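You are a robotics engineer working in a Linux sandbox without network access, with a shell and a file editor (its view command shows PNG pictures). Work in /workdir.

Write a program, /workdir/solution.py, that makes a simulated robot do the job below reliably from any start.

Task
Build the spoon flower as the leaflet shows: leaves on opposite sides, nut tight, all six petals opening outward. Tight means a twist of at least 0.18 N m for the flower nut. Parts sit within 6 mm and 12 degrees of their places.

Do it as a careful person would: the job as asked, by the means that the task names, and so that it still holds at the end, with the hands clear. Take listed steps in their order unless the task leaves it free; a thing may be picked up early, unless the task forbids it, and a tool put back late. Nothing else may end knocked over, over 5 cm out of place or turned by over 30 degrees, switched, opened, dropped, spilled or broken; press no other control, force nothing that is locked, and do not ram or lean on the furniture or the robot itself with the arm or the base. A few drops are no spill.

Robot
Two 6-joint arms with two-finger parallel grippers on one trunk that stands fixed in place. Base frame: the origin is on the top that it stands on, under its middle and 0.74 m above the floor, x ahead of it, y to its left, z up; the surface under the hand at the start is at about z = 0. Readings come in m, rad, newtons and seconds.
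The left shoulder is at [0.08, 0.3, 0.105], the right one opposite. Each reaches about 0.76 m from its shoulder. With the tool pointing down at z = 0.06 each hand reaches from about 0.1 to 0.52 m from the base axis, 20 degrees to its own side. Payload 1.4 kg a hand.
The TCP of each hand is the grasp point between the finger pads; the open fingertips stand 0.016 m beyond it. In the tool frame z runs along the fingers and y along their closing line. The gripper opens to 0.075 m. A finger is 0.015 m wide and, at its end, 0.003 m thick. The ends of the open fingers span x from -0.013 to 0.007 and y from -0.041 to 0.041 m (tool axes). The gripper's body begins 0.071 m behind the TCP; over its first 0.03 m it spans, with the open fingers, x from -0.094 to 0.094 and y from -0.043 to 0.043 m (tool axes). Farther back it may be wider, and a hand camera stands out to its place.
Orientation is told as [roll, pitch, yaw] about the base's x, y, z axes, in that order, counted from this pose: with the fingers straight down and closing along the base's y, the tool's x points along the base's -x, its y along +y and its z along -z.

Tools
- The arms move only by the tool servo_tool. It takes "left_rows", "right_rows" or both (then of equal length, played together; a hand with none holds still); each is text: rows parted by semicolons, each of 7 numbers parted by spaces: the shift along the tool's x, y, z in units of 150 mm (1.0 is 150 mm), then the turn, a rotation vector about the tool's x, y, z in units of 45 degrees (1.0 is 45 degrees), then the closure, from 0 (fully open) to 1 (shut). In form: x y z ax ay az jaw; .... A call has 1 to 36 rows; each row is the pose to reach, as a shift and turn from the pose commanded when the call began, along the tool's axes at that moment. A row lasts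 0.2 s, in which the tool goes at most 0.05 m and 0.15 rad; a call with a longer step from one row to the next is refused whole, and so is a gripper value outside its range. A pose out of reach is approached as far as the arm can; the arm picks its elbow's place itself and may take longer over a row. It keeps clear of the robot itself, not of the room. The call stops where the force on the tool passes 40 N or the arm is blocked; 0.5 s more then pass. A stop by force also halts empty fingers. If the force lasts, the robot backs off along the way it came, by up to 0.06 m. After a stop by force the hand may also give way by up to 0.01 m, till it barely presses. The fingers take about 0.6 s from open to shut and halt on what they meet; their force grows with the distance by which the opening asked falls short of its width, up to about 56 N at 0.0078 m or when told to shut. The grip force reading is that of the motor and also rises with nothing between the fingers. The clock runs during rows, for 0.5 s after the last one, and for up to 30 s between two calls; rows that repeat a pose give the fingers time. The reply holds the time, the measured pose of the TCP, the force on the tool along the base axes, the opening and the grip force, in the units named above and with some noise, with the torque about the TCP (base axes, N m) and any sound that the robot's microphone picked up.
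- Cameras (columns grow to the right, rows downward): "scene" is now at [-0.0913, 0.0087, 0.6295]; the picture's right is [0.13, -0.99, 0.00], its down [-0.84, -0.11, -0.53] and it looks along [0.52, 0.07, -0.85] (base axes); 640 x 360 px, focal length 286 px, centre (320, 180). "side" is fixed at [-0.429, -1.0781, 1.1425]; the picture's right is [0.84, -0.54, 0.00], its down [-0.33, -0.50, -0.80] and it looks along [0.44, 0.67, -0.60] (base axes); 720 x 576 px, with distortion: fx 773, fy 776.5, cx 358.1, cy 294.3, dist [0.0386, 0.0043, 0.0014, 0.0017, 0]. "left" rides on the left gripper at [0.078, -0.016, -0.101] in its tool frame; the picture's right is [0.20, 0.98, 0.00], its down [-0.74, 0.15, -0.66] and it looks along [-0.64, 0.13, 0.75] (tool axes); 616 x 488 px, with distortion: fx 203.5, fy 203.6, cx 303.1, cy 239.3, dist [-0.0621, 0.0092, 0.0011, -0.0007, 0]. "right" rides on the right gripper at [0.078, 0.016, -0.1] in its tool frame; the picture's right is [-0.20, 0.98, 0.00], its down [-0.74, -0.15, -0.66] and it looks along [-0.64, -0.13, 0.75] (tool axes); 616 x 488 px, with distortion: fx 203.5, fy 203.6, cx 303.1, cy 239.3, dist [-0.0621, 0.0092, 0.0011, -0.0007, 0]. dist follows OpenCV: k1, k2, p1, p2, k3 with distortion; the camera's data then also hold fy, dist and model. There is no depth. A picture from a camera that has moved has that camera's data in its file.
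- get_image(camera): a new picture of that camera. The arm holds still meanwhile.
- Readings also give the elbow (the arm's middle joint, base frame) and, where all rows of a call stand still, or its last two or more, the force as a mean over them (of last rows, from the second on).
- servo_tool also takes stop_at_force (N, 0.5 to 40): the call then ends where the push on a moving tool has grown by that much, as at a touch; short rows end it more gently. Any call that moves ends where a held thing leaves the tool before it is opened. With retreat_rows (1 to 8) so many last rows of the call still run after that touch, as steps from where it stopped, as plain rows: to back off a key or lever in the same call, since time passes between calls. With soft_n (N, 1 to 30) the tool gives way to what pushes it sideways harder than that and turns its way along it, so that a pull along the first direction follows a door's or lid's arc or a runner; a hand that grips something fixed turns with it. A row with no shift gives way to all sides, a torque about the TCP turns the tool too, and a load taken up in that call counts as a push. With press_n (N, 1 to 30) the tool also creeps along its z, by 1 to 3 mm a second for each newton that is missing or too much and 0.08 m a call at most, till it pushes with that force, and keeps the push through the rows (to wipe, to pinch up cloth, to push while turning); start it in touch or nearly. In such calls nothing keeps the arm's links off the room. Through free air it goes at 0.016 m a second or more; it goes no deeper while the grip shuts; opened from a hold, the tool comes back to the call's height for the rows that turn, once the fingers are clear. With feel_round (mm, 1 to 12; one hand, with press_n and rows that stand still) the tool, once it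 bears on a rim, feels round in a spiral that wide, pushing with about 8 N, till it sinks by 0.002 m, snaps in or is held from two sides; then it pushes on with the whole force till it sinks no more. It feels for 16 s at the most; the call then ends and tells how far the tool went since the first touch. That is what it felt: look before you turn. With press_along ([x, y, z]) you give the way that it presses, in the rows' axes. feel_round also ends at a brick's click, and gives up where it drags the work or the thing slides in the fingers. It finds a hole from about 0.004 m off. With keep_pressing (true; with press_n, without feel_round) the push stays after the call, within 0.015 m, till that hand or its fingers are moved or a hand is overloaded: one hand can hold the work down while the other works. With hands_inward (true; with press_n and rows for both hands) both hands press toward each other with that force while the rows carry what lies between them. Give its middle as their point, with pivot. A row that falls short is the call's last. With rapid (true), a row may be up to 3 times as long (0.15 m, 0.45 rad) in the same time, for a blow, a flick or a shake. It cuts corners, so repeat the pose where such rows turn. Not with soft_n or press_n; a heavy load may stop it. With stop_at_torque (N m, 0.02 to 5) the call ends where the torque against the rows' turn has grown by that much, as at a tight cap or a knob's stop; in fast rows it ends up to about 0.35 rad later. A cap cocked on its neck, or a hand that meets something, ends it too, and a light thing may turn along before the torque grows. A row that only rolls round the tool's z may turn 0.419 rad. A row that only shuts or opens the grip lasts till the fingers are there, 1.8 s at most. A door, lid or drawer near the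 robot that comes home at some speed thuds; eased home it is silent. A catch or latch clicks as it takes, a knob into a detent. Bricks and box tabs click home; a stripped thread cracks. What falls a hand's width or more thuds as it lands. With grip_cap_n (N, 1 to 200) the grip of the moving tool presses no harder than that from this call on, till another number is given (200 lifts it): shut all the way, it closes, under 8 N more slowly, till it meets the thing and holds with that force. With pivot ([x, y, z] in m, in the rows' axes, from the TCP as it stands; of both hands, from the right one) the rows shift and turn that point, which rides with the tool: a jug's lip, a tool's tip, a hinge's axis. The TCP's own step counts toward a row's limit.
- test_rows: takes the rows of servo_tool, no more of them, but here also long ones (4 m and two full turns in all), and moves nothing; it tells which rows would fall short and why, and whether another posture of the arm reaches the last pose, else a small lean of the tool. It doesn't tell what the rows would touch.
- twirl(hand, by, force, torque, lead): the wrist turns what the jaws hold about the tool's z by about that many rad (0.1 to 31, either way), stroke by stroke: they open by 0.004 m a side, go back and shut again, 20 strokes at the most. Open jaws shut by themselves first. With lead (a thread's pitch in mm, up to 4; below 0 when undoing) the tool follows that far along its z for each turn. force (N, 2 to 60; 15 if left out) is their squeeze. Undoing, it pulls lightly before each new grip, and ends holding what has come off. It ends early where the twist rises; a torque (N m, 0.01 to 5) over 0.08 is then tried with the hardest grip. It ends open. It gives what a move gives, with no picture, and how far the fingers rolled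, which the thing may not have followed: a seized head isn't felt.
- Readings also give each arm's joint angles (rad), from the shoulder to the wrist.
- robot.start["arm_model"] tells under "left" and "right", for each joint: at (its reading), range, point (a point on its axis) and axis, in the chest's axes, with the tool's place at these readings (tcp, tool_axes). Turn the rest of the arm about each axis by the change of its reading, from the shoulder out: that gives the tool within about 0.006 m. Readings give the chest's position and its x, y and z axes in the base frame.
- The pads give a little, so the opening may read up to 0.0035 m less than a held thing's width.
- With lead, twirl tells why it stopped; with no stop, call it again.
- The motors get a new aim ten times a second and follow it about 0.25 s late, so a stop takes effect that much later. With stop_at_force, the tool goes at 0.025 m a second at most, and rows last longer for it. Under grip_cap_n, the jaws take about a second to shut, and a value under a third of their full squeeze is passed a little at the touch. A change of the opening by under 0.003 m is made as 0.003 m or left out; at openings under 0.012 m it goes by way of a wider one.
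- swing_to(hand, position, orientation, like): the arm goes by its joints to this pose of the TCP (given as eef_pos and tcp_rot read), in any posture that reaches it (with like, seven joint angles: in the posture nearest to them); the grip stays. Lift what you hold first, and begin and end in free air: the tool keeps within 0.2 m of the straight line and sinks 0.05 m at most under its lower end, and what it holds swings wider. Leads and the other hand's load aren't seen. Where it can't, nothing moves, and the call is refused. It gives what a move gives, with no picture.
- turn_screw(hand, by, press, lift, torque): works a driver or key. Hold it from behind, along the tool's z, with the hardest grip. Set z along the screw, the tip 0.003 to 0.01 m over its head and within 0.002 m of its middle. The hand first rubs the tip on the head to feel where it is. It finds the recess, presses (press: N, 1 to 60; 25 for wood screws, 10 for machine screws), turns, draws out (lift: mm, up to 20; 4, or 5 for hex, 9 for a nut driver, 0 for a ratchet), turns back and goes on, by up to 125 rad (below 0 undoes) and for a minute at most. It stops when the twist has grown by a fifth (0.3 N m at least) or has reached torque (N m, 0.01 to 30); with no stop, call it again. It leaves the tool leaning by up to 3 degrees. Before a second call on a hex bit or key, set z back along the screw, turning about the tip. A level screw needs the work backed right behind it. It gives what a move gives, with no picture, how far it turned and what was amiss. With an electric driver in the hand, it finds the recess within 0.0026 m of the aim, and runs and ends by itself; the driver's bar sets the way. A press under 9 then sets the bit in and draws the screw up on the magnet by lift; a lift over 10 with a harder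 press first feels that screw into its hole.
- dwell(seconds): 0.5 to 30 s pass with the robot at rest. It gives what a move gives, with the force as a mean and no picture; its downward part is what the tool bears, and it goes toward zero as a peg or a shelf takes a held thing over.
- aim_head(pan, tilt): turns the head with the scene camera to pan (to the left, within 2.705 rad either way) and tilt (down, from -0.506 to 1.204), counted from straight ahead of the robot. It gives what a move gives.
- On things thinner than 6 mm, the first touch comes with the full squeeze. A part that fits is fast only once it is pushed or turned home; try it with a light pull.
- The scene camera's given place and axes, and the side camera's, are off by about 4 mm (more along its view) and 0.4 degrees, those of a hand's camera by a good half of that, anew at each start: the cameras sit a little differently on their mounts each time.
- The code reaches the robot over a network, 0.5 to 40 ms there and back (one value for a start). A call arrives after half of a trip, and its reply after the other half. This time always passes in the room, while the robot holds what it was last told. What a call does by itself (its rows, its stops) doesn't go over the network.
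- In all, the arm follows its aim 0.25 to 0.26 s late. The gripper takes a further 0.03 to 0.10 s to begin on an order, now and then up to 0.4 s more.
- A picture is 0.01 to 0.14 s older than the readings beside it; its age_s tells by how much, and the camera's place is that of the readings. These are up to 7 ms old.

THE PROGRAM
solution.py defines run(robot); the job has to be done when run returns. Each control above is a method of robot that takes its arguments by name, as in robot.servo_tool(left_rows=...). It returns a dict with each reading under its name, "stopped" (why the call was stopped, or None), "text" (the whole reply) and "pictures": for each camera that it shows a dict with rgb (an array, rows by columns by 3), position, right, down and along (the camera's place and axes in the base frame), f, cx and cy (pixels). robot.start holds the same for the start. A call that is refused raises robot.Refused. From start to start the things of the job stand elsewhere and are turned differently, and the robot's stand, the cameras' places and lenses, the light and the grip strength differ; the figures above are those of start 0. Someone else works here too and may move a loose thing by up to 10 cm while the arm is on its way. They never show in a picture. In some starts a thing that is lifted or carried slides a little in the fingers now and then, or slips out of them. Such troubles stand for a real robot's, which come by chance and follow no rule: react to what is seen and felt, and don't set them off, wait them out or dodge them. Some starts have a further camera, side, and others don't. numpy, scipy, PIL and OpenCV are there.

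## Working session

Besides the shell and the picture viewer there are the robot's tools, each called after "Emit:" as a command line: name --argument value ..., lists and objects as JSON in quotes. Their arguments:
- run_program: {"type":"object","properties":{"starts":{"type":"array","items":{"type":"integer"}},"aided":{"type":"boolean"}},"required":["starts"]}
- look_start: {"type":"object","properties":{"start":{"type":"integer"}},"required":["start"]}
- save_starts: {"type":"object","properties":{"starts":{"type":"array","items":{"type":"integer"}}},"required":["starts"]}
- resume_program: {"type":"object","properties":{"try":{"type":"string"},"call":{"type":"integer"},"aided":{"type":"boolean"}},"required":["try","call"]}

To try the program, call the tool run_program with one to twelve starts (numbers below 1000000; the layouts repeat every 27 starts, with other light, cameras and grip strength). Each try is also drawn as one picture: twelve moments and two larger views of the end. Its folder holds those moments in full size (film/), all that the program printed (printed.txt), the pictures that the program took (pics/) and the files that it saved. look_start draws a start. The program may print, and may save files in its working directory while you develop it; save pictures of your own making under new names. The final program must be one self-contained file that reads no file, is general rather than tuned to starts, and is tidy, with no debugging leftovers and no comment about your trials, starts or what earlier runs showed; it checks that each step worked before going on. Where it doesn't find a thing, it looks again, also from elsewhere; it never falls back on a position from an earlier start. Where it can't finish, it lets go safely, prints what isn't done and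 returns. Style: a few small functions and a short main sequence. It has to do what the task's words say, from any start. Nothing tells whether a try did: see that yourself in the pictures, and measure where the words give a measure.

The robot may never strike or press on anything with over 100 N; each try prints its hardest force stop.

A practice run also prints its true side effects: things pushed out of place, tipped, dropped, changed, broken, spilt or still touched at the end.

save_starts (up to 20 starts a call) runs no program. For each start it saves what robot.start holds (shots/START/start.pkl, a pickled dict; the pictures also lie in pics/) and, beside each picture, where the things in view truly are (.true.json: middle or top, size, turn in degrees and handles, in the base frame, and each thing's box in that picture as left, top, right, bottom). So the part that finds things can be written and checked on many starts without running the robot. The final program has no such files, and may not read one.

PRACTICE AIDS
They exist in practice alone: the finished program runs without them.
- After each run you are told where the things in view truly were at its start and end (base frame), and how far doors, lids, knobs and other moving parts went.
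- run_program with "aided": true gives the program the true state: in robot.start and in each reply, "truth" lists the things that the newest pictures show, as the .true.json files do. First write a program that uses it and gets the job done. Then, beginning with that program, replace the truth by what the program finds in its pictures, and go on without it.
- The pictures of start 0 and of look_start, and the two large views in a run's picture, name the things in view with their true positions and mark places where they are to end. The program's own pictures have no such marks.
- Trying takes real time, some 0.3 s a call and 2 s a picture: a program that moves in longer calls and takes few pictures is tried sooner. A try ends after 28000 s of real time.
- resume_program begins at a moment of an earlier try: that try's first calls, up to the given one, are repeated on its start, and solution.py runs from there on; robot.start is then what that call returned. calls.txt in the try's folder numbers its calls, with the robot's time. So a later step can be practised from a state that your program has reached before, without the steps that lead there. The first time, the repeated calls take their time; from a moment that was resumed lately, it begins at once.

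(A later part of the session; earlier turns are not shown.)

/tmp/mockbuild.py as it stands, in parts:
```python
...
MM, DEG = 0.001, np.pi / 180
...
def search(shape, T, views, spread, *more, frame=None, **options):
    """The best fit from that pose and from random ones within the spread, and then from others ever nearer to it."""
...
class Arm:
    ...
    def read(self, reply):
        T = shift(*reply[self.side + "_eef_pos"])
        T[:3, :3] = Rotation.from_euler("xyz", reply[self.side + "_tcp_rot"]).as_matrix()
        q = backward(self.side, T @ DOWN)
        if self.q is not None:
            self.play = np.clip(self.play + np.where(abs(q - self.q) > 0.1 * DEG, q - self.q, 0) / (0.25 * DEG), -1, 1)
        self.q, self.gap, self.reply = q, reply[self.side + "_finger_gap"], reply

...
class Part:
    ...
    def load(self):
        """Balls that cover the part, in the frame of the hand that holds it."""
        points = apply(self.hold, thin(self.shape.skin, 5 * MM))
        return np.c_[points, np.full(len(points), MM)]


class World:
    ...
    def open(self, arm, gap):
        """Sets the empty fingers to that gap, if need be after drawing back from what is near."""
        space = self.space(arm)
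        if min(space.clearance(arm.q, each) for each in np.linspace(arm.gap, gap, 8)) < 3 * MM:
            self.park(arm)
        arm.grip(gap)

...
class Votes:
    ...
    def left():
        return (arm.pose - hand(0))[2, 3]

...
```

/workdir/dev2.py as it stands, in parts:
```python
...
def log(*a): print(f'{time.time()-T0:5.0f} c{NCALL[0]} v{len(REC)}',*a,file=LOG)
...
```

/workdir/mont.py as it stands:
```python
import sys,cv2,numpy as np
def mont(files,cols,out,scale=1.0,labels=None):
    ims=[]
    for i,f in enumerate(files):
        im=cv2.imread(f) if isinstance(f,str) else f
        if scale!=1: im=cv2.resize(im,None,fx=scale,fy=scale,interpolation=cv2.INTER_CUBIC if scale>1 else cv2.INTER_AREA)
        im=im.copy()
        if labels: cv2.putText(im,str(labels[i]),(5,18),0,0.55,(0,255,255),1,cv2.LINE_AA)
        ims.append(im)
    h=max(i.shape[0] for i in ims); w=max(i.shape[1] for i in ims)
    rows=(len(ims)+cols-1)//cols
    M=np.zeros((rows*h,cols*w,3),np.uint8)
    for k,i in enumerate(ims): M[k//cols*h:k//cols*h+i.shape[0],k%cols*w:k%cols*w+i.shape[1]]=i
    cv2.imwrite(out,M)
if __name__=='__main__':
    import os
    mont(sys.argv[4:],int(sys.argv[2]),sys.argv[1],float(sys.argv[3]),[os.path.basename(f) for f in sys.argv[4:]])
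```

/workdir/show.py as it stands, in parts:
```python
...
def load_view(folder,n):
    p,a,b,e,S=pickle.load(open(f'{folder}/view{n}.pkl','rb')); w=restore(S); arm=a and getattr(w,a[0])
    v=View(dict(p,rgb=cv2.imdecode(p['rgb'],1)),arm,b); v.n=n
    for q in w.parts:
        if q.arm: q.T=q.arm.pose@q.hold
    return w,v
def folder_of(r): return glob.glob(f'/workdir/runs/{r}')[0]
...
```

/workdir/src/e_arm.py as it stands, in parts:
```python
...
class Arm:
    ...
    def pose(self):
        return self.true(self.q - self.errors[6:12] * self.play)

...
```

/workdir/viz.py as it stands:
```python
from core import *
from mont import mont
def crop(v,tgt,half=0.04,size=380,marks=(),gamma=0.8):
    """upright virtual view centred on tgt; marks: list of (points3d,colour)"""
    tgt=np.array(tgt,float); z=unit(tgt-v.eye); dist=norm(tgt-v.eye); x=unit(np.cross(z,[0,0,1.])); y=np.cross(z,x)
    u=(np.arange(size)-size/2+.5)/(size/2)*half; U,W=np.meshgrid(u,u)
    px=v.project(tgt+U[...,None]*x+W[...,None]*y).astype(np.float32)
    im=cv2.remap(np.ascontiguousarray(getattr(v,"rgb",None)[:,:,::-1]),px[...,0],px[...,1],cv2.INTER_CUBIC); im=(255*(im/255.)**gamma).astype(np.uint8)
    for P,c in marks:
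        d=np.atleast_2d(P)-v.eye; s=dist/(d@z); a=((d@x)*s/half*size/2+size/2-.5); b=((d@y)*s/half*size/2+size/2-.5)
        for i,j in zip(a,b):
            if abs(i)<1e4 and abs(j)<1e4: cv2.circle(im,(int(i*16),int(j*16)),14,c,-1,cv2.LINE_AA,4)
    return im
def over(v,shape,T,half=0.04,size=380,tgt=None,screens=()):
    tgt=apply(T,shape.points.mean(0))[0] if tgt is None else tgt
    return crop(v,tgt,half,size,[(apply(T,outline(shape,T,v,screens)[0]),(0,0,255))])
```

```bash
cd /workdir && cat > t60.py <<'EOF'
import glob,pickle,re,sys
for f in sorted(glob.glob(f'runs/{sys.argv[1]}/log.txt')):
    L=open(f).read().split('\n')
    for i,l in enumerate(L):
        if 'FAILED in close_on' in l and 'as it should be' in l:
            c=re.search(r' c(\d+) ',l).group(1); S=pickle.load(open(f.replace('log.txt',f'fail{c}.pkl'),'rb'))
            print(f.split('/')[1],'gaps',[round(g*1000,1) for g in S['gap']],S['jaw'])
            for x in L[i-3:i]: print('     ',x[:170])
EOF
python3 t60.py '058*'; grep -h -A1 "meeting" runs/058*/log.txt | grep closed | cut -c1-150
```

```text
058_start111 gaps [5.7, 17.7] [1.0, 0.76]
       2654 c1395 v223 MOUNT 11 petal
       2658 c1395 v223   better place left 3
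       2658 c1395 v223   take left petal [590.66 353.3    3.13] tilt 24 rel 44 merit 4.4
058_start111 gaps [35.2, 17.7] [1.0, 0.76]
       3360 c1681 v286 MOUNT 12 petal
       3366 c1681 v286   better place left 6
       3366 c1681 v286   take left petal [462.19 129.23   3.21] tilt 6 rel 63 merit 4.2
058_start111 gaps [55.2, 0.0] [0.2666666666666665, 1.0]
       3796 c1829 v325 SURVEY stand [358.4   95.28   0.24] yaw -92 pe72/1/0 pe63/0/1 379
       3797 c1829 v325 MOUNT 12 petal
       3799 c1829 v325   take right petal [180.78 181.57   3.15] tilt 22 rel 36 merit 8.7
058_start111 gaps [55.2, 0.0] [0.2666666666666665, 1.0]
       4196 c1985 v366 SURVEY stand [358.4   95.28   0.24] yaw -92 pe70/1/0 pe65/1/0 358
       4197 c1985 v366 MOUNT 12 petal
       4198 c1985 v366   take right petal [187.36 197.63   2.95] tilt 28 rel 30 merit 8.5
058_start112 gaps [7.9, 17.9] [1.0, 0.76]
       3040 c1424 v263 MOUNT 11 petal
       3052 c1424 v263   better place left 10
       3052 c1424 v263   take left petal [256.74 537.23   9.77] tilt 17 rel 38 merit 3.9
058_start112 gaps [6.8, 17.9] [1.0, 0.76]
       3730 c1700 v324 MOUNT 12 petal
       3738 c1700 v324   better place left 6
       3738 c1700 v324   take left petal [397.88 584.16   2.81] tilt 24 rel 49 merit 3.7
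058_start112 gaps [33.3, 18.2] [1.0, 0.76]
       4305 c1959 v381 MOUNT 13 petal
       4309 c1959 v381   better place left 3
       4309 c1959 v381   take left petal [370.21 438.55  13.87] tilt 17 rel 58 merit -2.0
058_start120 gaps [6.4, 17.9] [1.0, 0.76]
       2718 c1342 v203 MOUNT 11 petal
       2725 c1342 v203   better place left 6
       2725 c1342 v203   take left petal [405.5  169.22   3.08] tilt 6 rel 63 merit 4.7
058_start120 gaps [33.9, 18.2] [1.0, 0.76]
       3634 c1751 v290 MOUNT 13 petal
       3639 c1751 v290   better place left 3
       3639 c1751 v290   take left petal [136.86 365.7    2.84] tilt 18 rel 42 merit -0.2
058_start124 gaps [7.3, 18.2] [1.0, 0.76]
       3380 c1615 v275 MOUNT 13 petal
       3390 c1615 v275   better place left 9
       3390 c1615 v275   take left petal [277.72 110.61   3.09] tilt 42 rel 93 merit 1.5
058_start126 gaps [6.9, 17.9] [1.0, 0.76]
       3078 c1450 v268 MOUNT 13 petal
       3094 c1450 v268   better place left 13
       3094 c1450 v268   take left petal [485.28 278.2    3.01] tilt 12 rel 64 merit 3.9
058_start131 gaps [51.5, 0.0] [1.0, 1.0]
       1768 c737 v148   mounted 101
       1768 c737 v148 MOUNT 5 holder
       1769 c737 v148   take left holder [462.76  -2.2   18.98] tilt 25 rel 25 merit 12.0
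058_start131 gaps [51.5, 0.0] [1.0, 1.0]
       2128 c898 v191 SURVEY stand [358.44  95.49  -0.08] yaw -92 ho58/1/0 pe72/1/1 pe71/1/1 pe69/1/0 pe65/1/0 pe64/1/-0 pe60/1/2 di73/1/0 nu80/1/0 323
       2131 c898 v191 MOUNT 5 holder
       2131 c898 v191   take left holder [123.16 -97.31   8.92] tilt 25 rel 25 merit 12.0
058_start134 gaps [6.2, 18.1] [1.0, 0.76]
       2788 c1424 v248 MOUNT 13 petal
       2790 c1424 v248   better place left 2
       2790 c1424 v248   take left petal [522.25 546.89   6.24] tilt 27 rel 88 merit 0.7
 2208 c1132 v163    closed [71 72] gap 6.2 moved [ 0.96  0.33 -1.29  0.19 -0.09 -1.  ] miss [0.08 0.   0.87]
 2381 c1238 v186    closed [67 66] gap 6.4 moved [-0.15  1.73 -0.35  1.95  1.   -1.26] miss [-0.18  0.    0.65]
 3183 c1596 v268    closed [44 72] gap 6.4 moved [ 1.22  0.03 -1.02 -0.57  1.5   0.02] miss [-0.1  -0.   -1.28]
 2595 c1149 v202    closed [46 58] gap 6.2 moved [-0.65  0.16  0.29 -0.27 -0.14 -1.97] miss [-0.44  0.    0.78]
 2904 c1359 v245    closed [47 58] gap 6.4 moved [-1.05 -0.61  0.34 -0.69  0.33  0.44] miss [-0.9   0.    0.63]
 4207 c1905 v366    closed [46 52] gap 6.2 moved [-1.54 -0.88 -3.09 -1.86  0.37  0.59] miss [-1.34  0.    0.81]
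 2435 c1092 v169    closed [39 49] gap 6.4 moved [-1.76  1.32  1.47 -0.36  0.45 -1.25] miss [-0.06  0.   -0.28]
 2986 c1404 v234    closed [59 58] gap 6.0 moved [ 0.78 -0.26 -0.67  0.47 -0.52 -1.44] miss [ 0.09 -0.   -0.18]
 3446 c1625 v269    closed [56 56] gap 6.0 moved [ 1.42 -0.93 -1.2  -2.03 -0.32  1.55] miss [0.98 0.   0.25]
 2318 c1115 v159    closed [42 61] gap 6.2 moved [ 1.56 -1.36 -1.21 -2.56  0.14 -1.54] miss [-0.  -0.   1.1]
 2595 c1264 v185    closed [69 76] gap 34.2 moved [-0.62  2.76  0.25  0.75  0.02  0.84] miss [1.25 0.   0.38]
 3430 c1660 v269    closed [59 68] gap 6.2 moved [ 0.27  0.68 -2.14 -0.97  0.83  0.05] miss [-0.66  0.   -0.38]
 4148 c1974 v334    closed [52 49] gap 5.9 moved [ 2.01 -0.81 -2.44 -0.61 -0.2  -1.62] miss [ 0.58 -0.    1.06]
 2466 c1082 v212    closed [84 86] gap 24.9 moved [-0.89 -0.17 -0.94  0.26  0.17  0.3 ] miss [ 0.48 -0.    0.06]
 2566 c1171 v186    closed [56 56] gap 6.3 moved [ 0.14 -0.62  0.18  0.17  0.02  3.02] miss [ 0.25 -0.    0.56]
 2854 c1336 v219    closed [67 67] gap 34.3 moved [-0.67 -0.08  0.23 -0.06  0.96  0.49] miss [1.53 0.   0.9 ]
 3238 c1548 v257    closed [61 61] gap 5.9 moved [-0.76 -0.82  0.21 -1.66  1.04 -0.34] miss [ 0.36 -0.    0.51]
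 3855 c1780 v316    closed [57 54] gap 6.3 moved [ 1.44 -1.82 -0.7  -1.6  -0.71  0.17] miss [-0.01 -0.    1.09]
 2282 c1006 v177    closed [67 67] gap 6.2 moved [ 1.29  0.92 -1.09  0.52 -0.08 -1.67] miss [0.6 0.  0.9]
 2564 c1175 v213    closed [56 65] gap 6.2 moved [-1.25 -0.73 -0.45 -2.32  0.09  1.03] miss [-0.28  0.    0.88]
 2916 c1389 v250    closed [50 55] gap 6.2 moved [-1.61  0.38 -2.13 -0.92 -0.56 -1.33] miss [-0.15  0.   -0.6 ]
 3553 c1666 v310    closed [53 66] gap 6.6 moved [-0.85  0.31 -2.48 -0.51  0.92 -1.81] miss [-0.27  0.    0.23]
 2057 c961 v157    closed [47 69] gap 6.3 moved [-1.44 -0.89  0.07 -1.2  -0.05 -1.91] miss [ 0.43 -0.    1.5 ]
 2256 c1095 v178    closed [83 83] gap 34.3 moved [ 0.97  0.36 -0.15  0.25 -2.75 -0.14] miss [-1.12  0.    0.82]
 2696 c1370 v233    closed [56 63] gap 6.2 moved [-1.94 -0.69 -1.99 -1.08  0.62  0.02] miss [-0.1   0.    1.07]
 3278 c1612 v289    closed [54 70] gap 6.3 moved [-0.76  1.02 -1.48  0.17  0.72 -2.17] miss [0.05 0.   1.21]
```

```bash
cd /workdir && for r in runs/058_*; do grep -A1 -E "take (left|right) petal" $r/log.txt | grep -v "^--" | paste - - | awk '{$1="";$2="";$3="";print}' | sed -E 's/ +[0-9]+ c[0-9]+ v[0-9]+ / | /; s/moved.*miss//; s/in close_on the petal is not in the//; s/\[.close_on.*hold.\]//' | cut -c1-150; done | grep -v "right.*gap 6\.[0-9]"; python3 - <<'EOF'
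import pickle,glob
for f in sorted(glob.glob('runs/058*/fail*.pkl')):
    S=pickle.load(open(f,'rb'))
    for k,T,s,side,hold,width in S['parts']:
        if side and k=='petal': print(f,side,width,S['gap'])
EOF
```

```text
   take right petal [183.77 65.4 3.02] tilt 44 rel 102 merit 11.9 | closed [63 63] gap 5.1  [0.04 0. 0.4 ]
   take right petal [158.16 -31.22 3.04] tilt 22 rel 36 merit 8.8 | closed [68 69] gap 4.8  [1.08 0. 0.75]
   take left petal [175.02 338.7 2.97] tilt 14 rel 44 merit 6.3 | closed [76 76] gap 34.3  [-0.13 0. 0.24]
   take left petal [590.66 353.3 3.13] tilt 24 rel 44 merit 4.4 | FAILED  left hand as it should be  [65 61] []
   take right petal [192.82 79.24 3.16] tilt 10 rel 48 merit 9.3 | closed [62 62] gap 4.8  [0.58 0. 0.51]
   take left petal [462.19 129.23 3.21] tilt 6 rel 63 merit 4.2 | FAILED  left hand as it should be  [59 58] []
   take right petal [180.78 181.57 3.15] tilt 22 rel 36 merit 8.7 | FAILED  right hand as it should be  [70 71] []
   take right petal [187.36 197.63 2.95] tilt 28 rel 30 merit 8.5 | FAILED  right hand as it should be  [67 68] []
   take left petal [177.55 440.49 2.91] tilt 2 rel 60 merit 7.7 | closed [62 61] gap 34.2  [1. 0. 1.72]
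   take right petal [205.57 1.36 3.16] tilt 22 rel 36 merit 8.6 | closed [29 56] gap 4.8  [-0.3 0. 0.44]
   take left petal [468.11 309.38 2.8 ] tilt 2 rel 60 merit 11.6 | closed [67 67] gap 34.2  [-0.1 0. 1.8]
   take left petal [156.98 352.44 2.75] tilt 8 rel 66 merit 6.3 | closed [66 66] gap 4.8  [ 0.52 -0. 1.68]
   take right petal [169.34 104.52 3.16] tilt 38 rel 96 merit 11.6 | closed [67 68] gap 4.9  [-0.12 0. 0.64]
   take left petal [256.74 537.23 9.77] tilt 17 rel 38 merit 3.9 | FAILED  left hand as it should be  [46 42] []
   take right petal [212.03 -62.47 2.96] tilt 30 rel 90 merit 7.5 | closed [55 54] gap 4.9  [ 0.35 0. -0.21]
   take left petal [221.25 -70.43 3.16] tilt 2 rel 60 merit 11.9 | closed [60 61] gap 34.2  [-0.07 0. 1.13]
   take left petal [397.88 584.16 2.81] tilt 24 rel 49 merit 3.7 | FAILED  left hand as it should be  [65 65] []
   take right petal [189.95 -64.24 3.38] tilt 2 rel 60 merit 7.9 | closed [59 58] gap 34.2  [0.39 0. 0.99]
   take right petal [330.22 -44.55 3.16] tilt 44 rel 102 merit 11.9 | closed [63 65] gap 5.2  [0.74 0. 1. ]
   take left petal [370.21 438.55 13.87] tilt 17 rel 58 merit -2.0 | FAILED  left hand as it should be  [74 75] []
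   take left petal [391.64 259.95 13.06] tilt 2 rel 56 merit 7.0 | closed [78 78] gap 34.4  [ 0.6 -0. 1.66]
   take right petal [166.26 64.47 3.16] tilt 38 rel 96 merit 11.8 | closed [71 70] gap 4.8  [-0.95 0. -0.33]
   take left petal [249.7 307.15 13.07] tilt 2 rel 60 merit 11.9 | closed [76 76] gap 34.4  [0.07 0. 1.53]
   take left petal [251.24 150.39 3.26] tilt 6 rel 52 merit 7.9 | closed [61 66] gap 34.4  [0.64 0. 1.04]
   take left petal [440.11 380.08 6.4 ] tilt 29 rel 96 merit 6.7 | closed [65 64] gap 4.8  [1.53 0. 0.12]
   take right petal [152.59 -21.2 3.16] tilt 2 rel 60 merit 10.0 | closed [50 63] gap 4.8  [ 0.44 -0. 0.44]
   take left petal [465.54 59.1 2.85] tilt 14 rel 72 merit 6.6 | closed [72 72] gap 4.8  [0.61 0. 0.14]
   take left petal [159.99 -68.47 3.16] tilt 2 rel 60 merit 11.0 | closed [60 61] gap 34.4  [1.05 0. 0.29]
   take left petal [318.98 209.34 6.71] tilt 35 rel 102 merit 3.7 | closed [69 69] gap 4.8  [0.35 0. 0.64]
   take right petal [245.88 159.69 3.16] tilt 44 rel 102 merit 11.9 | closed [67 67] gap 4.8  [0.94 0. 1.1 ]
   take left petal [94.04 45.43 3.13] tilt 2 rel 56 merit 10.4 | closed [63 63] gap 34.2  [ 0.25 -0. -0.17]
   take left petal [510.14 336.67 3.04] tilt 26 rel 84 merit 7.2 | closed [67 68] gap 5.0  [-0.5 0. 0.46]
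   take right petal [210.78 142.09 3.16] tilt 38 rel 96 merit 11.8 | closed [65 67] gap 5.0  [1.31 0. 0.51]
   take left petal [439.8 89.11 3.07] tilt 12 rel 46 merit 5.1 | closed [66 66] gap 35.3  [ 0.1 -0. -0.04]
   take right petal [174.82 83.89 3.16] tilt 38 rel 96 merit 11.5 | closed [59 67] gap 5.0  [0.38 0. 0.18]
   take left petal [405.5 169.22 3.08] tilt 6 rel 63 merit 4.7 | FAILED  left hand as it should be  [61 61] []
   take left petal [164.76 66.16 2.91] tilt 2 rel 60 merit 11.7 | closed [68 68] gap 34.2  [ 0.65 0. -0.52]
   take left petal [362.55 392.78 -1.19] tilt 8 rel 48 merit -0.2 | closed [62 62] gap 34.2  [-0.16 0. 0.36]
   take right petal [120.92 -10.53 3.16] tilt 20 rel 78 merit 10.9 | closed [69 75] gap 5.0  [0.41 0. 0.46]
   take left petal [136.86 365.7 2.84] tilt 18 rel 42 merit -0.2 | FAILED  left hand as it should be  [73 73] []
   take right petal [466.44 67.41 2.65] tilt 26 rel 84 merit 6.4 | closed [61 61] gap 5.0  [ 0.55 0. -0.57]
   take right petal [155.07 75.32 3.16] tilt 16 rel 42 merit 9.1 | closed [26 42] gap 4.8  [0.41 0. 1.26]
   take left petal [162.52 -22.89 2.81] tilt 2 rel 60 merit 11.6 | closed [58 58] gap 34.1  [0.15 0. 0.3 ]
   take left petal [247.12 84.96 2.61] tilt 2 rel 60 merit 11.4 | closed [61 61] gap 34.1  [ 0.19 0. -0.21]
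   take left petal [205.03 113.42 3.63] tilt 6 rel 64 merit 11.6 | closed [71 71] gap 34.3  [-0.35 0. -0.09]
   take right petal [143.08 188.9 3.38] tilt 44 rel 102 merit 11.9 | closed [64 72] gap 4.9  [-0.94 0. -0.34]
   take left petal [431.61 220.49 12.86] tilt 2 rel 56 merit 7.9 | closed [74 74] gap 34.3  [ 0.74 -0. 1.57]
   take right petal [211.43 49.29 3.16] tilt 44 rel 102 merit 11.9 | closed [71 72] gap 4.9  [0.24 0. 0.37]
   take left petal [306.95 315.56 6.49] tilt 29 rel 96 merit 6.9 | closed [71 71] gap 4.9  [1.28 0. 1.34]
   take left petal [182.16 -45.64 3.16] tilt 2 rel 60 merit 11.7 | closed [66 66] gap 34.3  [0.61 0. 0.77]
   take left petal [514.77 284.13 6.8 ] tilt 31 rel 96 merit 5.6 | closed [69 69] gap 4.9  [-0.25 0. -0.19]
   take right petal [225.74 40.77 3.16] tilt 32 rel 90 merit 11.5 | closed [71 72] gap 5.3  [0.33 0. 0.54]
   take left petal [277.72 110.61 3.09] tilt 42 rel 93 merit 1.5 | FAILED  left hand as it should be  [55 59] []
   take right petal [179.79 -63.3 3.43] tilt 16 rel 42 merit 9.1 | closed [63 63] gap 4.9  [0.47 0. 0.2 ]
   take left petal [330.77 299.5 6.26] tilt 5 rel 72 merit 5.4 | closed [67 67] gap 4.8  [ 0.45 -0. 0.92]
   take right petal [172.86 32.08 3.16] tilt 28 rel 30 merit 8.5 | closed [34 53] gap 4.9  [ 0.48 -0. 1.16]
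   take left petal [236.92 307.84 6.24] tilt 3 rel 64 merit 11.6 | closed [66 67] gap 34.3  [-0.57 0. 1.08]
   take right petal [196.24 194.72 2.76] tilt 44 rel 102 merit 11.9 | closed [57 60] gap 4.9  [-0.48 0. -0.58]
   take left petal [473.6 197.13 2.79] tilt 6 rel 64 merit 11.1 | closed [63 63] gap 34.3  [ 0.77 0. -0.57]
   take left petal [174.31 450.24 2.5 ] tilt 18 rel 76 merit 4.1 | closed [65 64] gap 34.3  [0.44 0. 1.72]
   take right petal [233.96 145.75 3.16] tilt 44 rel 102 merit 11.9 | closed [65 65] gap 5.1  [1.25 0. 0.74]
   take left petal [485.28 278.2 3.01] tilt 12 rel 64 merit 3.9 | FAILED  left hand as it should be  [64 65] []
   take left petal [162.87 43.34 3.07] tilt 2 rel 60 merit 7.6 | closed [66 67] gap 34.3  [-0.1 0. 0.57]
   take right petal [189.7 2.99 3.16] tilt 28 rel 30 merit 8.5 | closed [28 40] gap 5.1  [-1.43 -0. -0.32]
   take left petal [180.39 338.02 3.17] tilt 0 rel 58 merit 4.1 | closed [69 69] gap 35.5  [-0.32 0. 0.82]
   take left petal [404.11 457.72 12.8 ] tilt 2 rel 60 merit 11.9 | closed [76 76] gap 34.3  [-0.13 0. -0.44]
   take right petal [161.5 -70.04 3.16] tilt 14 rel 72 merit 8.5 | closed [54 54] gap 5.3  [ 0.07 0. -0.21]
   take left petal [203.54 541.26 2.86] tilt 44 rel 102 merit 7.9 | closed [66 67] gap 5.0  [ 0.3 0. -0.13]
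   take right petal [289.03 -89.22 3.16] tilt 38 rel 96 merit 11.4 | closed [74 74] gap 5.1  [-0.98 0. -0.83]
   take left petal [155.17 478.25 2.72] tilt 2 rel 56 merit 7.5 | closed [67 67] gap 34.3  [ 0.39 -0. 0.13]
   take left petal [180.35 -92.89 3.16] tilt 2 rel 60 merit 11.6 | closed [60 60] gap 34.3  [-0.42 0. 0.02]
   take left petal [469.21 336.31 3.11] tilt 6 rel 52 merit 7.1 | closed [55 55] gap 34.3  [-0.56 -0. -0.82]
   take right petal [183.7 -72.98 3.16] tilt 32 rel 90 merit 11.5 | closed [64 70] gap 5.1  [1.27 0. 1.48]
   take left petal [522.25 546.89 6.24] tilt 27 rel 88 merit 0.7 | FAILED  left hand as it should be  [50 61] []
   take right petal [253.31 -73.75 3.23] tilt 16 rel 42 merit 8.9 | closed [61 61] gap 5.0  [-0.25 0. 0.2 ]
runs/058_start111/fail1413.pkl left 0.047 [0.0057, 0.0177]
runs/058_start111/fail1698.pkl left 0.043000000000000003 [0.0352, 0.0177]
runs/058_start111/fail1706.pkl left 0.043000000000000003 [0.008, 0.0177]
runs/058_start111/fail1851.pkl right 0.006 [0.0552, 0.0]
runs/058_start111/fail2009.pkl right 0.006 [0.0552, 0.0]
runs/058_start112/fail1439.pkl left 0.047 [0.0079, 0.0179]
runs/058_start112/fail1716.pkl left 0.052000000000000005 [0.0068, 0.0179]
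runs/058_start112/fail1978.pkl left 0.047 [0.0333, 0.0182]
runs/058_start120/fail1354.pkl left 0.043000000000000003 [0.0064, 0.0179]
runs/058_start120/fail1762.pkl left 0.0395 [0.0339, 0.0182]
runs/058_start124/fail1628.pkl left 0.043000000000000003 [0.0073, 0.0182]
runs/058_start126/fail1470.pkl left 0.052000000000000005 [0.0069, 0.0179]
runs/058_start134/fail1439.pkl left 0.043000000000000003 [0.0062, 0.0181]
```

```bash
cd /workdir && cat lg.sh; ./lg.sh 058_start123 1040 1490 | cut -c1-220
```

```text
#!/bin/bash
# lg.sh RUN fromcall tocall : compact log
grep -vE "closer|found|near|tour|firm" /workdir/runs/$1/log.txt | awk -v a=${2:-0} -v b=${3:-99999} '{c=substr($2,2)+0} c>=a && c<=b' | sed -E 's/true-seen/ts/; s/  */ /g; s/^ ?[0-9]+ //; s/\[([0-9]+ )+([0-9]+ [0-9]+)\] off/[\2]/; s/measure //; s/press 1.5/P/' | cut -c1-${W:-160}
c1049 v210 SURVEY stand [357.75 94.31 0.14] yaw -88 pe78/1/0 pe77/1/0 pe69/1/0 pe67/1/0 pe65/1/1 pe64/1/1 nu74/1/-0 277
c1049 v210 MOUNT 7 nut
c1049 v210 take right nut [ 434.96 -159.87 22.82] tilt 18 rel 162 merit 10.6
c1064 v211 closed [68 69] gap 15.8 moved [-0.68 0.08 -0.46 -0.05 -0.07 -0.19] miss [ 0.29 -0. -0.28]
c1065 v211 hand over
c1065 v211 meeting 14 [307.77 63.65 262.17] rel 36 0.025 1
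c1082 v212 closed [84 86] gap 24.9 moved [-0.89 -0.17 -0.94 0.26 0.17 0.3 ] miss [ 0.48 -0. 0.06]
c1086 v212 enter [-32.12 3.18 82.32 63.62 4.05 7.88]
c1092 v214 [50 30] [-0.71 0.04 10.12 0.01 0.57 -0.14] hold [-2.2 0.6 -2.3 -0. 0.1 0. ] ts [-0.5 -0.31 -1.62] yaw -170.0/-28 tilt 0/0.6
c1098 v216 [56 77] [ 0.61 0.24 4.64 0.05 -0.32 -0.1 ] hold [ 0.6 -0.2 0. -0. -0. -0. ] ts [-0.58 0.06 -1.14] yaw -170.0/-28 tilt 1/0.3
c1101 v216 P [-0.1 -0.1 -1.1]
c1103 v218 [57 73] [ 0.14 -0.23 -2.64 0.07 0.21 -0.04] hold [-0.3 -0.1 0.2 0. -0. -0. ] ts [-0.05 0.31 -1.86] yaw -170.0/-28 tilt 0/0.2
c1106 v218 press 2 [ 0.2 -0.2 1. ]
c1106 v218 lowered [ 0.32 -0.12 1.4 -0.02 -0.18 -0.05] [2.5]
c1117 v220 mounted 111
c1117 v220 TIGHTEN
c1254 v220 STOP servo_tool stopped in row 4 (left hand): the torque grew by the amount asked; the commanded pose is now the measured one {'left_contact_force': 
c1286 v224 tight 325
c1286 v224 MOUNT 8 petal
c1286 v224 take left petal [162.52 -22.89 2.81] tilt 2 rel 60 merit 11.6
c1298 v225 closed [58 58] gap 34.1 moved [ 0.29 0.5 0.1 0.45 -0.15 -0.12] miss [0.15 0. 0.3 ]
c1310 v229 inspect [59 55 59 57 55 51 56 52 56] hold [ 0.5 0.2 0.4 -1.7 0.8 0.7] ts [ 0.34 -0.04 0.13] yaw -70.0/-69 tilt 73/75.3 22
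c1314 v229 enter [-20.48 10.86 79.09 67.12 55.33 58.13]
c1326 v232 [53 70] [ 0.83 -0.76 11.54 -1.5 0.23 -0.78] hold [-1.9 0.3 -0.1 1.5 0.2 -0.9] ts [-0.56 -0.5 -0.06] yaw -93.0/-93 tilt 2/1.5
c1336 v235 [58 70] [-0.54 -0.57 3.65 -0.16 0.23 0.03] hold [-0. 0.4 -0.4 0. 0.2 -0. ] ts [-0.19 0.11 -0.18] yaw -92.0/-92 tilt 1/0.3
c1339 v235 P [ 1.3 0.7 -0.9]
c1344 v238 [53 70] [-0.34 0.24 -2.33 0.06 0.13 0.27] hold [-0.3 -1. 0.5 0. -0.3 -0. ] ts [ 0.06 0.27 -1.23] yaw -92.0/-92 tilt 1/0.1
c1348 v238 press 2 [ 0. 0.6 -0.3]
c1348 v238 lowered [-0.78 0.27 1.07 0.27 0.14 0.11] [0.6 3.5]
c1360 v240 mounted 148
c1360 v240 MOUNT 9 petal
c1360 v240 take left petal [247.12 84.96 2.61] tilt 2 rel 60 merit 11.4
c1375 v241 closed [61 61] gap 34.1 moved [ 0.23 0.85 0.38 0.08 0.02 -0.17] miss [ 0.19 0. -0.21]
c1390 v245 inspect [60 61 61 62 61 52 60 59 61] hold [ 0.2 -0.6 -1.1 -1.3 1.1 0.5] ts [ 0.21 -1.42 -0.57] yaw -93.0/-93 tilt 31/31.0 31
c1394 v245 enter [-46.61 9.3 81.34 65.41 -57.47 -57.88]
c1409 v248 [39 49] [ 2.23 0.06 9.54 0.18 -0.25 -0.13] hold [-1.9 -0.1 1.5 0. -0.4 -0. ] ts [ 0.49 -0.45 0.76] yaw 27.0/28 tilt 1/0.3
c1418 v251 [53 48] [ 0.3 -0.07 2.83 -0.05 -0.87 0.07] hold [-0.2 0.2 0. 0. -1. -0. ] ts [-0.39 0.57 -0.75] yaw 28.0/28 tilt 1/0.9
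c1421 v251 P [-1.2 -0.4 2. ]
c1428 v254 [46 41] [-1.69 -0.17 0.08 -0.12 -0.06 -0.08] hold [ 0.7 -0.3 -0.3 -0. 0.2 -0. ] ts [-0.17 0.34 -0.71] yaw 27.0/28 tilt 1/0.1
c1439 v257 [58 55] [ 1.01 -1.54 4.58 -2.89 -0.08 -1.77] hold [-0.7 0.4 1.1 3. -0.1 -1.5] ts [-1.62 0.19 -0.19] yaw 28.0/26 tilt 1/2.9
c1449 v260 [54 55] [ 0.46 -0.37 2.76 0.16 0.02 0. ] hold [-0.1 -0.1 0. -0. 0.1 -0. ] ts [-1.28 -0.38 -0.36] yaw 29.0/28 tilt 2/0.2
c1452 v260 P [ 0.8 -0.8 -1.1]
c1459 v263 [53 53] [ 1.6 -1.13 -3.15 0.02 -0.86 0.28] hold [ 0. -0. 0.6 0. -0.7 -0. ] ts [-2.03 -0.14 -0.77] yaw 30.0/28 tilt 2/0.9
c1464 v263 press 2 [1.2 0.5 0.8]
c1464 v263 lowered [ 2.03 -0.22 0.69 0.01 -0.74 0.34] [2.9 2. 2.5]
c1482 v267 FAILED in mount the petal is not in its place ['mount'] [] []
```

View /workdir/runs/058_start123/film.png

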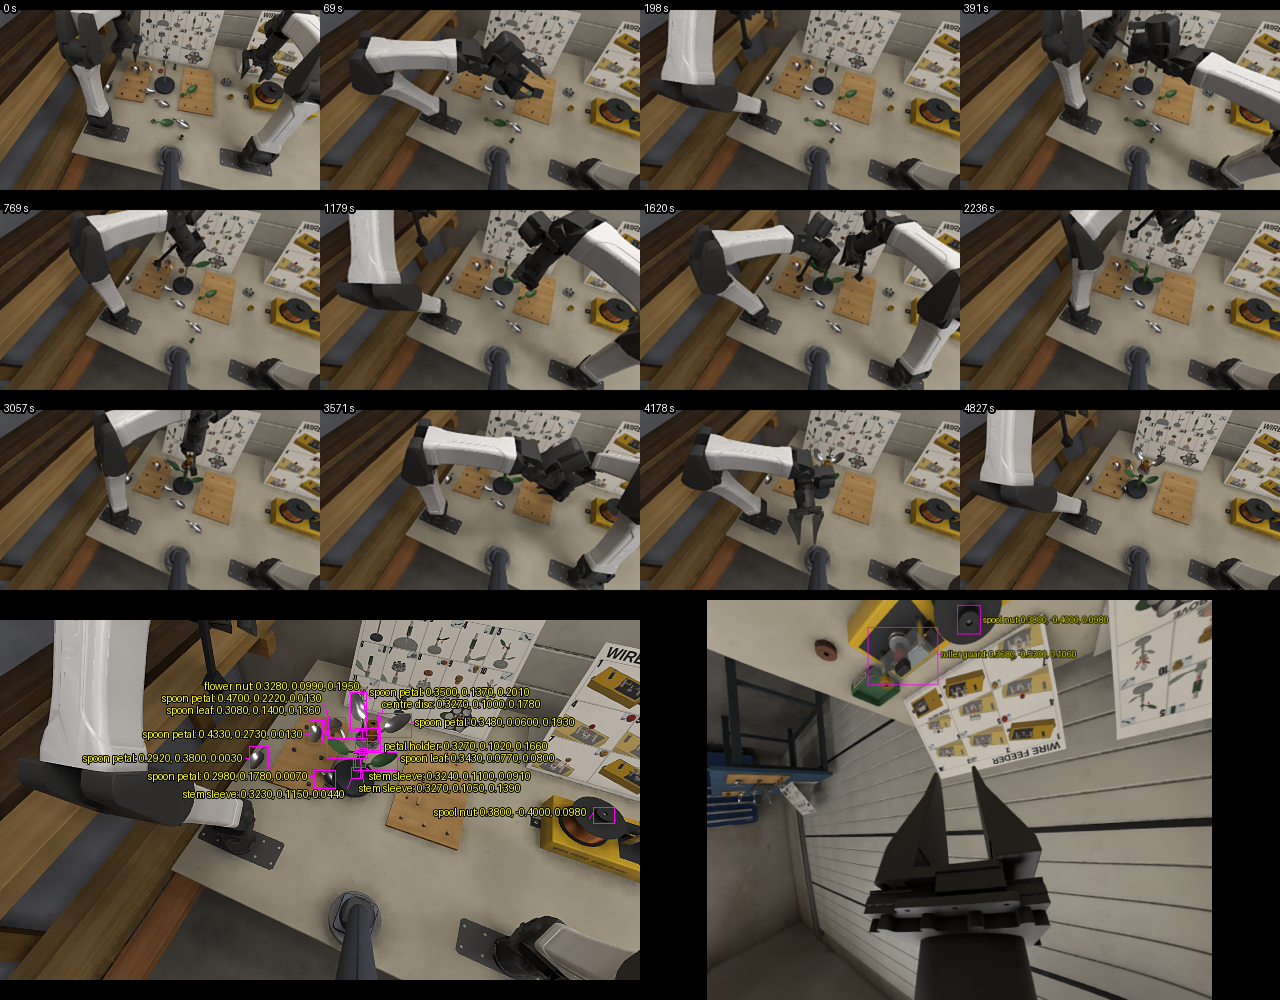

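```bash
cd /workdir && cat t51.py | head -20; OMP_NUM_THREADS=1 timeout 100 python3 t51.py 058_start123 holder 236 300 | cut -c1-160 | awk 'NR<70'; grep -A30 "c1482 v267 FAILED" runs/058_start123/log.txt | cut -c1-200 | head -40
```

```text
"""truth of a kind over views: t51.py RUN kind first last"""
from show import *
f=folder_of(sys.argv[1]); seen=set()
for n in range(int(sys.argv[3]),int(sys.argv[4])+1):
    S=pickle.load(open(f'{f}/view{n}.pkl','rb'))[4]
    for t in S['truth'] or []:
        if NAME.get(t['name'])==sys.argv[2]:
            k=(tuple(np.round(np.array(t['centre'])*1e3).astype(int).tolist()),t['yaw'],t['tilt'])
            if k not in seen: seen.add(k); print(n,k)
236 ((360, 95, 161), -92.0, 0)
263 ((360, 95, 161), -91.0, 0)
264 ((332, 97, 164), -48.0, 4)
 3298 c1482 v267 FAILED in mount the petal is not in its place ['mount'] [] []
 3374 c1548 v290    tour 23 71
 3415 c1548 v290    fixtures 41
 3479 c1584 v301    tour 11 49
 3585 c1589 v303    closer 301l0.22 302l0.22 15
 3591 c1589 v303      near petal 0.64 err 3
 3602 c1596 v305    closer 303l0.20 304r0.23 11
 3606 c1596 v305      near petal 0.55 err 2
 3618 c1604 v307    closer 305r0.18 306r0.17 11
 3624 c1604 v307      near petal 0.22 err 249
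 3624 c1604 v307    found petal 16 [0.68 0.67 0.64 0.55] 109
 4007 c1613 v309    closer 307r0.22 308l0.23 18
 4012 c1613 v309      near petal 0.14 err 289
 4012 c1613 v309    found petal 138 [0.68 0.67 0.64 0.55] 388
 4065 c1656 v320    tour 11 53
 4165 c1662 v322    closer 320r0.29 321r0.31 15
 4170 c1662 v322      near petal 0.33 err 420
 4179 c1668 v324    closer 322r0.24 323r0.23 9
 4185 c1668 v324      near petal 0.31 err 377
 4200 c1678 v326    closer 324r0.22 325l0.24 15
 4205 c1678 v326      near petal 0.29 err 260
 4205 c1678 v326    found petal 22 [0.68 0.67 0.64 0.55] 83
 4411 c1678 v326    found petal 142 [0.68 0.67 0.64 0.55] 205
 4470 c1713 v337    tour 11 60
 4525 c1714 v337 END [0, 1, 2, 3, 4, 5, 6, 7, 8] True cpu 1163 MB 487
```

```bash
cd /workdir && sed -n 1458,1484p runs/058_start123/calls.txt | cut -c1-330; cat t52.py; ls runs/058_start123 | grep -v view | tr '\n' ' '; cat show.py
```

```text
1458 3986.6 s servo_tool
1459 3986.6 s get_image
1460 3993.2 s servo_tool
1461 3995.8 s servo_tool
1462 3997.7 s servo_tool
1463 4001.1 s servo_tool
1464 4001.8 s servo_tool
1465 4002.7 s servo_tool
1466 4005.9 s servo_tool
1467 4012.6 s servo_tool
1468 4016.1 s servo_tool
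1469 4018.1 s servo_tool
1470 4018.1 s get_image
1471 4022.9 s servo_tool
1472 4030.7 s servo_tool
1473 4038.4 s servo_tool
1474 4046.2 s servo_tool
1475 4048.3 s servo_tool
1476 4048.4 s get_image
1477 4055.6 s servo_tool
1478 4058.1 s servo_tool
1479 4063.7 s servo_tool
1480 4063.8 s get_image
1481 4067.1 s servo_tool
1482 4067.2 s get_image
1483 4076.1 s servo_tool
1484 4077.7 s servo_tool
"""fine distance between the hands at recorded views: t52.py RUN first last"""
from show import *
np.set_printoptions(precision=1,suppress=True,linewidth=200)
def surf(arm):
    P=np.vstack([s.skin(3*MM) for s in hand_solids(round(arm.gap,3))]); return apply(arm.pose,P)
f=folder_of(sys.argv[1])
for n in range(int(sys.argv[2]),int(sys.argv[3])+1):
    S=pickle.load(open(f'{f}/view{n}.pkl','rb'))[4]; w=restore(S); l,r=w.arms
    (hl,ll),(hr,lr)=body(l,l.q,l.gap),body(r,r.q,r.gap); p=w.held(l)
    d=norm(hl[:,None,:3]-hr[None,:,:3],axis=-1)-hl[:,None,3]-hr[None,:,3]; i,j=np.unravel_index(d.argmin(),d.shape)
    print(n,'coarse %.0f fine %.0f (%d,%d) solid %.0f'%(apart(hl[COARSE],hr[COARSE])/MM,d.min()/MM,i,j,cKDTree(surf(l)).query(surf(r))[0].min()/MM),'links %.0f %.0f %.0f'%(apart(hl,lr)/MM,apart(ll,hr)/MM,apart(ll,lr)/MM),'load %.0f'%(apart(carry(l.pose,p.load()),hr)/MM if p else 0),'ql',l.q/DEG,'qr',r.q/DEG)
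calls.txt end.pkl enter0.pkl enter1.pkl enter2.pkl enter3.pkl enter4.pkl enter5.pkl enter6.pkl enter7.pkl enter8.pkl enter9.pkl fail1482.pkl fail647.pkl fail936.pkl film film.png log.txt mount0.pkl mount1.pkl mount2.pkl mount3.pkl mount4.pkl mount5.pkl mount6.pkl mount7.pkl mount8.pkl mount9.pkl over7.pkl pics printed.txt solution.py stop1254.pkl stop935.pkl survey0.pkl survey5.pkl survey7.pkl tighten.pkl """overlay the world's belief on recorded views: show.py RUN first last [half] [cols]; each view is drawn with the state recorded at the following view"""
from data import *
from viz import crop
from mont import mont
import sys
def load_view(folder,n):
    p,a,b,e,S=pickle.load(open(f'{folder}/view{n}.pkl','rb')); w=restore(S); arm=a and getattr(w,a[0])
    v=View(dict(p,rgb=cv2.imdecode(p['rgb'],1)),arm,b); v.n=n
    for q in w.parts:
        if q.arm: q.T=q.arm.pose@q.hold
    return w,v
def folder_of(r): return glob.glob(f'/workdir/runs/{r}')[0]
if __name__=='__main__':
    f=folder_of(sys.argv[1]); half=float(sys.argv[4]) if len(sys.argv)>4 else 0.03; I=[];L=[]
    for n in range(int(sys.argv[2]),int(sys.argv[3])+1):
        w,v=load_view(f,n); held=[p for p in w.parts if p.arm]
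        c=held[0].middle if held and held[0].kind!='petal' else apply(held[0].T,[0,0,0.02])[0] if held else apply(w.stand.T,[0,0,0.17])[0]
        I.append(crop(v,c,half,300,[(apply(p.T,outline(p.shape,p.T,v)[0]),(0,0,255) if p.arm else (0,255,0)) for p in w.parts if p.arm or p is w.stand])); L.append(f'{n} {v.arm.side} {norm(v.eye-c):.2f}')
    mont(I,int(sys.argv[5]) if len(sys.argv)>5 else 4,'/workdir/v/a.png',1,L)
```

```bash
cd /workdir && cat > t61.py <<'EOF'
from show import *
np.set_printoptions(precision=1,suppress=True,linewidth=200)
f=folder_of(sys.argv[1]); I=[];L=[]
for n in map(int,sys.argv[2:]):
    w,v=load_view(f,n); print(n,v.arm.side,'ql',w.left.q/DEG,'qr',w.right.q/DEG,'gaps',w.left.gap/MM,w.right.gap/MM,'L',w.left.pose[:3,3]/MM,w.left.pose[:3,2],'R',w.right.pose[:3,3]/MM)
    p=pickle.load(open(f'{f}/view{n}.pkl','rb'))[0]; I.append(cv2.imdecode(p['rgb'],1)); L.append(f'{n} {v.arm.side}')
cv2.imwrite('v/a.png',np.vstack([np.hstack([i[...,::-1] for i in I[k:k+2]]) for k in range(0,len(I),2)]))
EOF
OMP_NUM_THREADS=1 timeout 100 python3 t61.py 058_start123 261 262 263 264 && echo ok; cat src/e_arm.py
```

```text
261 right ql [-47.2  12.7  79.2  70.6 -59.  -62.9] qr [ 34.3  -1.3 114.6  -9.   -8.6 -36.5] gaps 34.099999999999994 27.7 L [386.3 108.5 224. ] [ 0.7  0.4 -0.5] R [459.6 -26.5 232.8]
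262 right ql [-47.2  12.7  79.2  70.6 -59.  -62.9] qr [ 32.9  64.   31.3  77.  -62.   99. ] gaps 34.099999999999994 27.7 L [386.3 108.5 224. ] [ 0.7  0.4 -0.5] R [412.4 123.1 145.7]
263 left ql [ -6.4  -6.5 144.5 -63.4  34.9 -78.9] qr [ 32.9  64.   31.3  77.  -62.   99. ] gaps 42.2 27.7 L [400.4 129.8 277.8] [ 0.7 -0.7  0.3] R [412.4 123.1 145.7]
264 right ql [  8.9 -20.7  74.9  79.7  -1.3  -0.5] qr [ 53.5  28.1  62.1  30.3  13.8 -46.1] gaps 42.2 27.7 L [281.7 339.1 356.4] [ 0.8  0.1 -0.6] R [452.2 116.3 251.5]
ok
# ---------------------------------------------------------------- arms

WIGGLE = np.array([0.4, 0.42, -0.7, 0.8, 0.8, 0.8]) * DEG   # twice this, to and fro, just frees the joints from friction
STIFFNESS = np.array([80, 80, 80, 10, 10, 10])              # of the joints, in N m per rad


class Arm:
    """An arm, with the model that turns its readings into true poses."""

    def __init__(self, robot, side):
        self.robot, self.side = robot, side
        self.errors, self.play = ERROR_MEAN.copy(), np.zeros(6)
        self.q, self.jaw, self.bias = None, 0.0, np.zeros(6)
        self.refused = []               # joint angles that it was not allowed to reach
        self.read(robot.start)
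        self.resume()

    def read(self, reply):
        T = shift(*reply[self.side + "_eef_pos"])
        T[:3, :3] = Rotation.from_euler("xyz", reply[self.side + "_tcp_rot"]).as_matrix()
        q = backward(self.side, T @ DOWN)
        if self.q is not None:
            self.play = np.clip(self.play + np.where(abs(q - self.q) > 0.1 * DEG, q - self.q, 0) / (0.25 * DEG), -1, 1)
        self.q, self.gap, self.reply = q, reply[self.side + "_finger_gap"], reply

    def resume(self):
        """Makes the present pose the commanded one. If that is refused, the next way through free air makes up for it."""
        self.command = forward(self.side, self.q)
        angles = Rotation.from_matrix((self.command @ DOWN)[:3, :3]).as_euler("xyz")
        self.sure = False
        with contextlib.suppress(self.robot.Refused):
            self.read(self.robot.swing_to(hand=self.side, position=self.command[:3, 3].tolist(), orientation=angles.tolist()))
            self.sure = True

    @property
    def base(self):
        return shift(*SHOULDER[self.side]) @ twist(self.errors[13:19]) @ shift(*-SHOULDER[self.side])

    def mount(self):
        return MOUNT[self.side] @ twist(self.errors[-6:])

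    def offsets(self, q):
        return self.errors[:6] + self.errors[12] * sag(self.side, q)

    def true(self, q):
        return self.base @ forward(self.side, q + self.offsets(q))

    @property
    def pose(self):
        return self.true(self.q - self.errors[6:12] * self.play)

    def joints(self, T):
        """The readings at which the hand has that true pose."""
        q = backward(self.side, inv(self.base) @ T)
        return q - self.offsets(q - self.errors[:6])

    def send(self, path, **options):
        """Commands one set of joint angles a row."""
        for at in range(0, len(path), 36):
            poses = forward(self.side, np.clip(path[at:at + 36], LOW, HIGH))
            rows = [np.r_[untwist(T) / np.repeat([0.15, np.pi / 4], 3), self.jaw] for T in inv(self.command) @ poses]
            text = "; ".join(" ".join(f"{x:.7f}" for x in row) for row in rows)
            self.read(self.robot.servo_tool(**{self.side + "_rows": text}, **options))
            self.command = poses[-1]
            stop, short = self.reply["stopped"], any("out of reach" in key for key in self.reply)
            self.refused += [path[-1]] * short
            if stop or short:
                self.resume()
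                raise Failed(f"the {self.side} arm {stop}") if stop else Blocked(f"the {self.side} arm fell short")

    def steps(self, goal, stride=1.0):
        """The way from here to these joint angles, cut into rows."""
        T = forward(self.side, np.linspace(self.q, goal, 12))
        moves = np.array([untwist(step) for step in inv(T[:-1]) @ T[1:]])
        size = 11 * max(norm(moves[:, :3], axis=1).max() / 0.04, norm(moves[:, 3:], axis=1).max() / 0.125)
        return np.linspace(self.q, goal, int(size / stride) + 2)

    def travel(self, goal, clearance=None):
        """Goes straight to these joint angles, slowly where there is little room, and leads by as much as friction holds back."""
        rows = self.steps(goal)
        room = ndimage.minimum_filter1d(clearance(rows), 3) if clearance else np.ones(len(rows))
        time = np.cumsum(0.03 / room.clip(0.008, 0.03))
        share = np.interp(np.linspace(time[0], time[-1], int(time[-1] - time[0]) + 2), time, np.linspace(0, 1, len(rows)))
        lead = np.clip(goal - self.q, -abs(WIGGLE), abs(WIGGLE)) - self.bias
        self.send(self.q + np.outer(np.r_[share, 1, 1], goal - self.q) + lead, rapid=True)
        if not self.sure:
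            self.resume()

    def wiggle(self, path, strength=2.3, fade=4):
        """Follows the path with a slight tremble, which frees the joints from friction and then dies away."""
        if slack(path[-1]) < 0:
            raise Failed(f"the {self.side} arm does not reach that far")
        sizes = np.r_[np.full(len(path), strength), np.linspace(strength, 1.4, fade + 1)[1:], 0]
        path = np.array(list(path) + [path[-1]] * (fade + 1))
        size = WIGGLE + [0, abs(sag(self.side, path[-1])[1]), 0, 0, 0, 0]     # a loaded shoulder has more friction
        self.send(path - self.bias + np.outer(sizes * (-1.0) ** np.arange(-len(sizes), 0), size), rapid=True)
        self.play = np.zeros(6)

    def settle(self, T, within=0.6 * MM, tries=3):
        """Brings the hand, in free air, exactly to a pose nearby."""
        for _ in range(tries):
            q = self.joints(T)
            self.wiggle(self.steps(q, 0.3)[1:], 3.1, 10)
            self.bias = np.clip(self.bias + 0.5 * (self.q - q), -1.6 * DEG, 1.6 * DEG)
            if norm((self.pose - T)[:3, 3]) < within:
                break

    def glide(self, start, end, step=2 * MM, strength=2.3):
        """Moves the hand slowly along a straight line."""
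        move = untwist(inv(start) @ end)
        n = max(2, int(np.ceil(max(norm(move[:3]) / step, norm(move[3:]) / (15 * step)))))
        self.wiggle(self.joints(np.array([start @ twist(move * (i + 1) / n) for i in range(n)])), strength)

    def press(self, T, point, force):
        """With the hand in that pose, pushes a point of it straight down for a moment.
        A command that merely lay lower would push it sideways as well."""
        q = self.joints(T)
        give = (adjoint(shift(*-point)) @ jacobian(self.side, q))[2] / STIFFNESS
        self.wiggle(q - np.outer(force * np.minimum(np.arange(1, 10) / 4, 1), give))
        self.send([self.q])

    def grip(self, gap, force=200):
        """Opens the fingers to that gap, or for 0 shuts them with that force."""
        self.jaw = float(np.clip(1 - gap / 0.075, 0, 1))
        self.send([backward(self.side, self.command)] * (2 if gap else 6), grip_cap_n=force)
```

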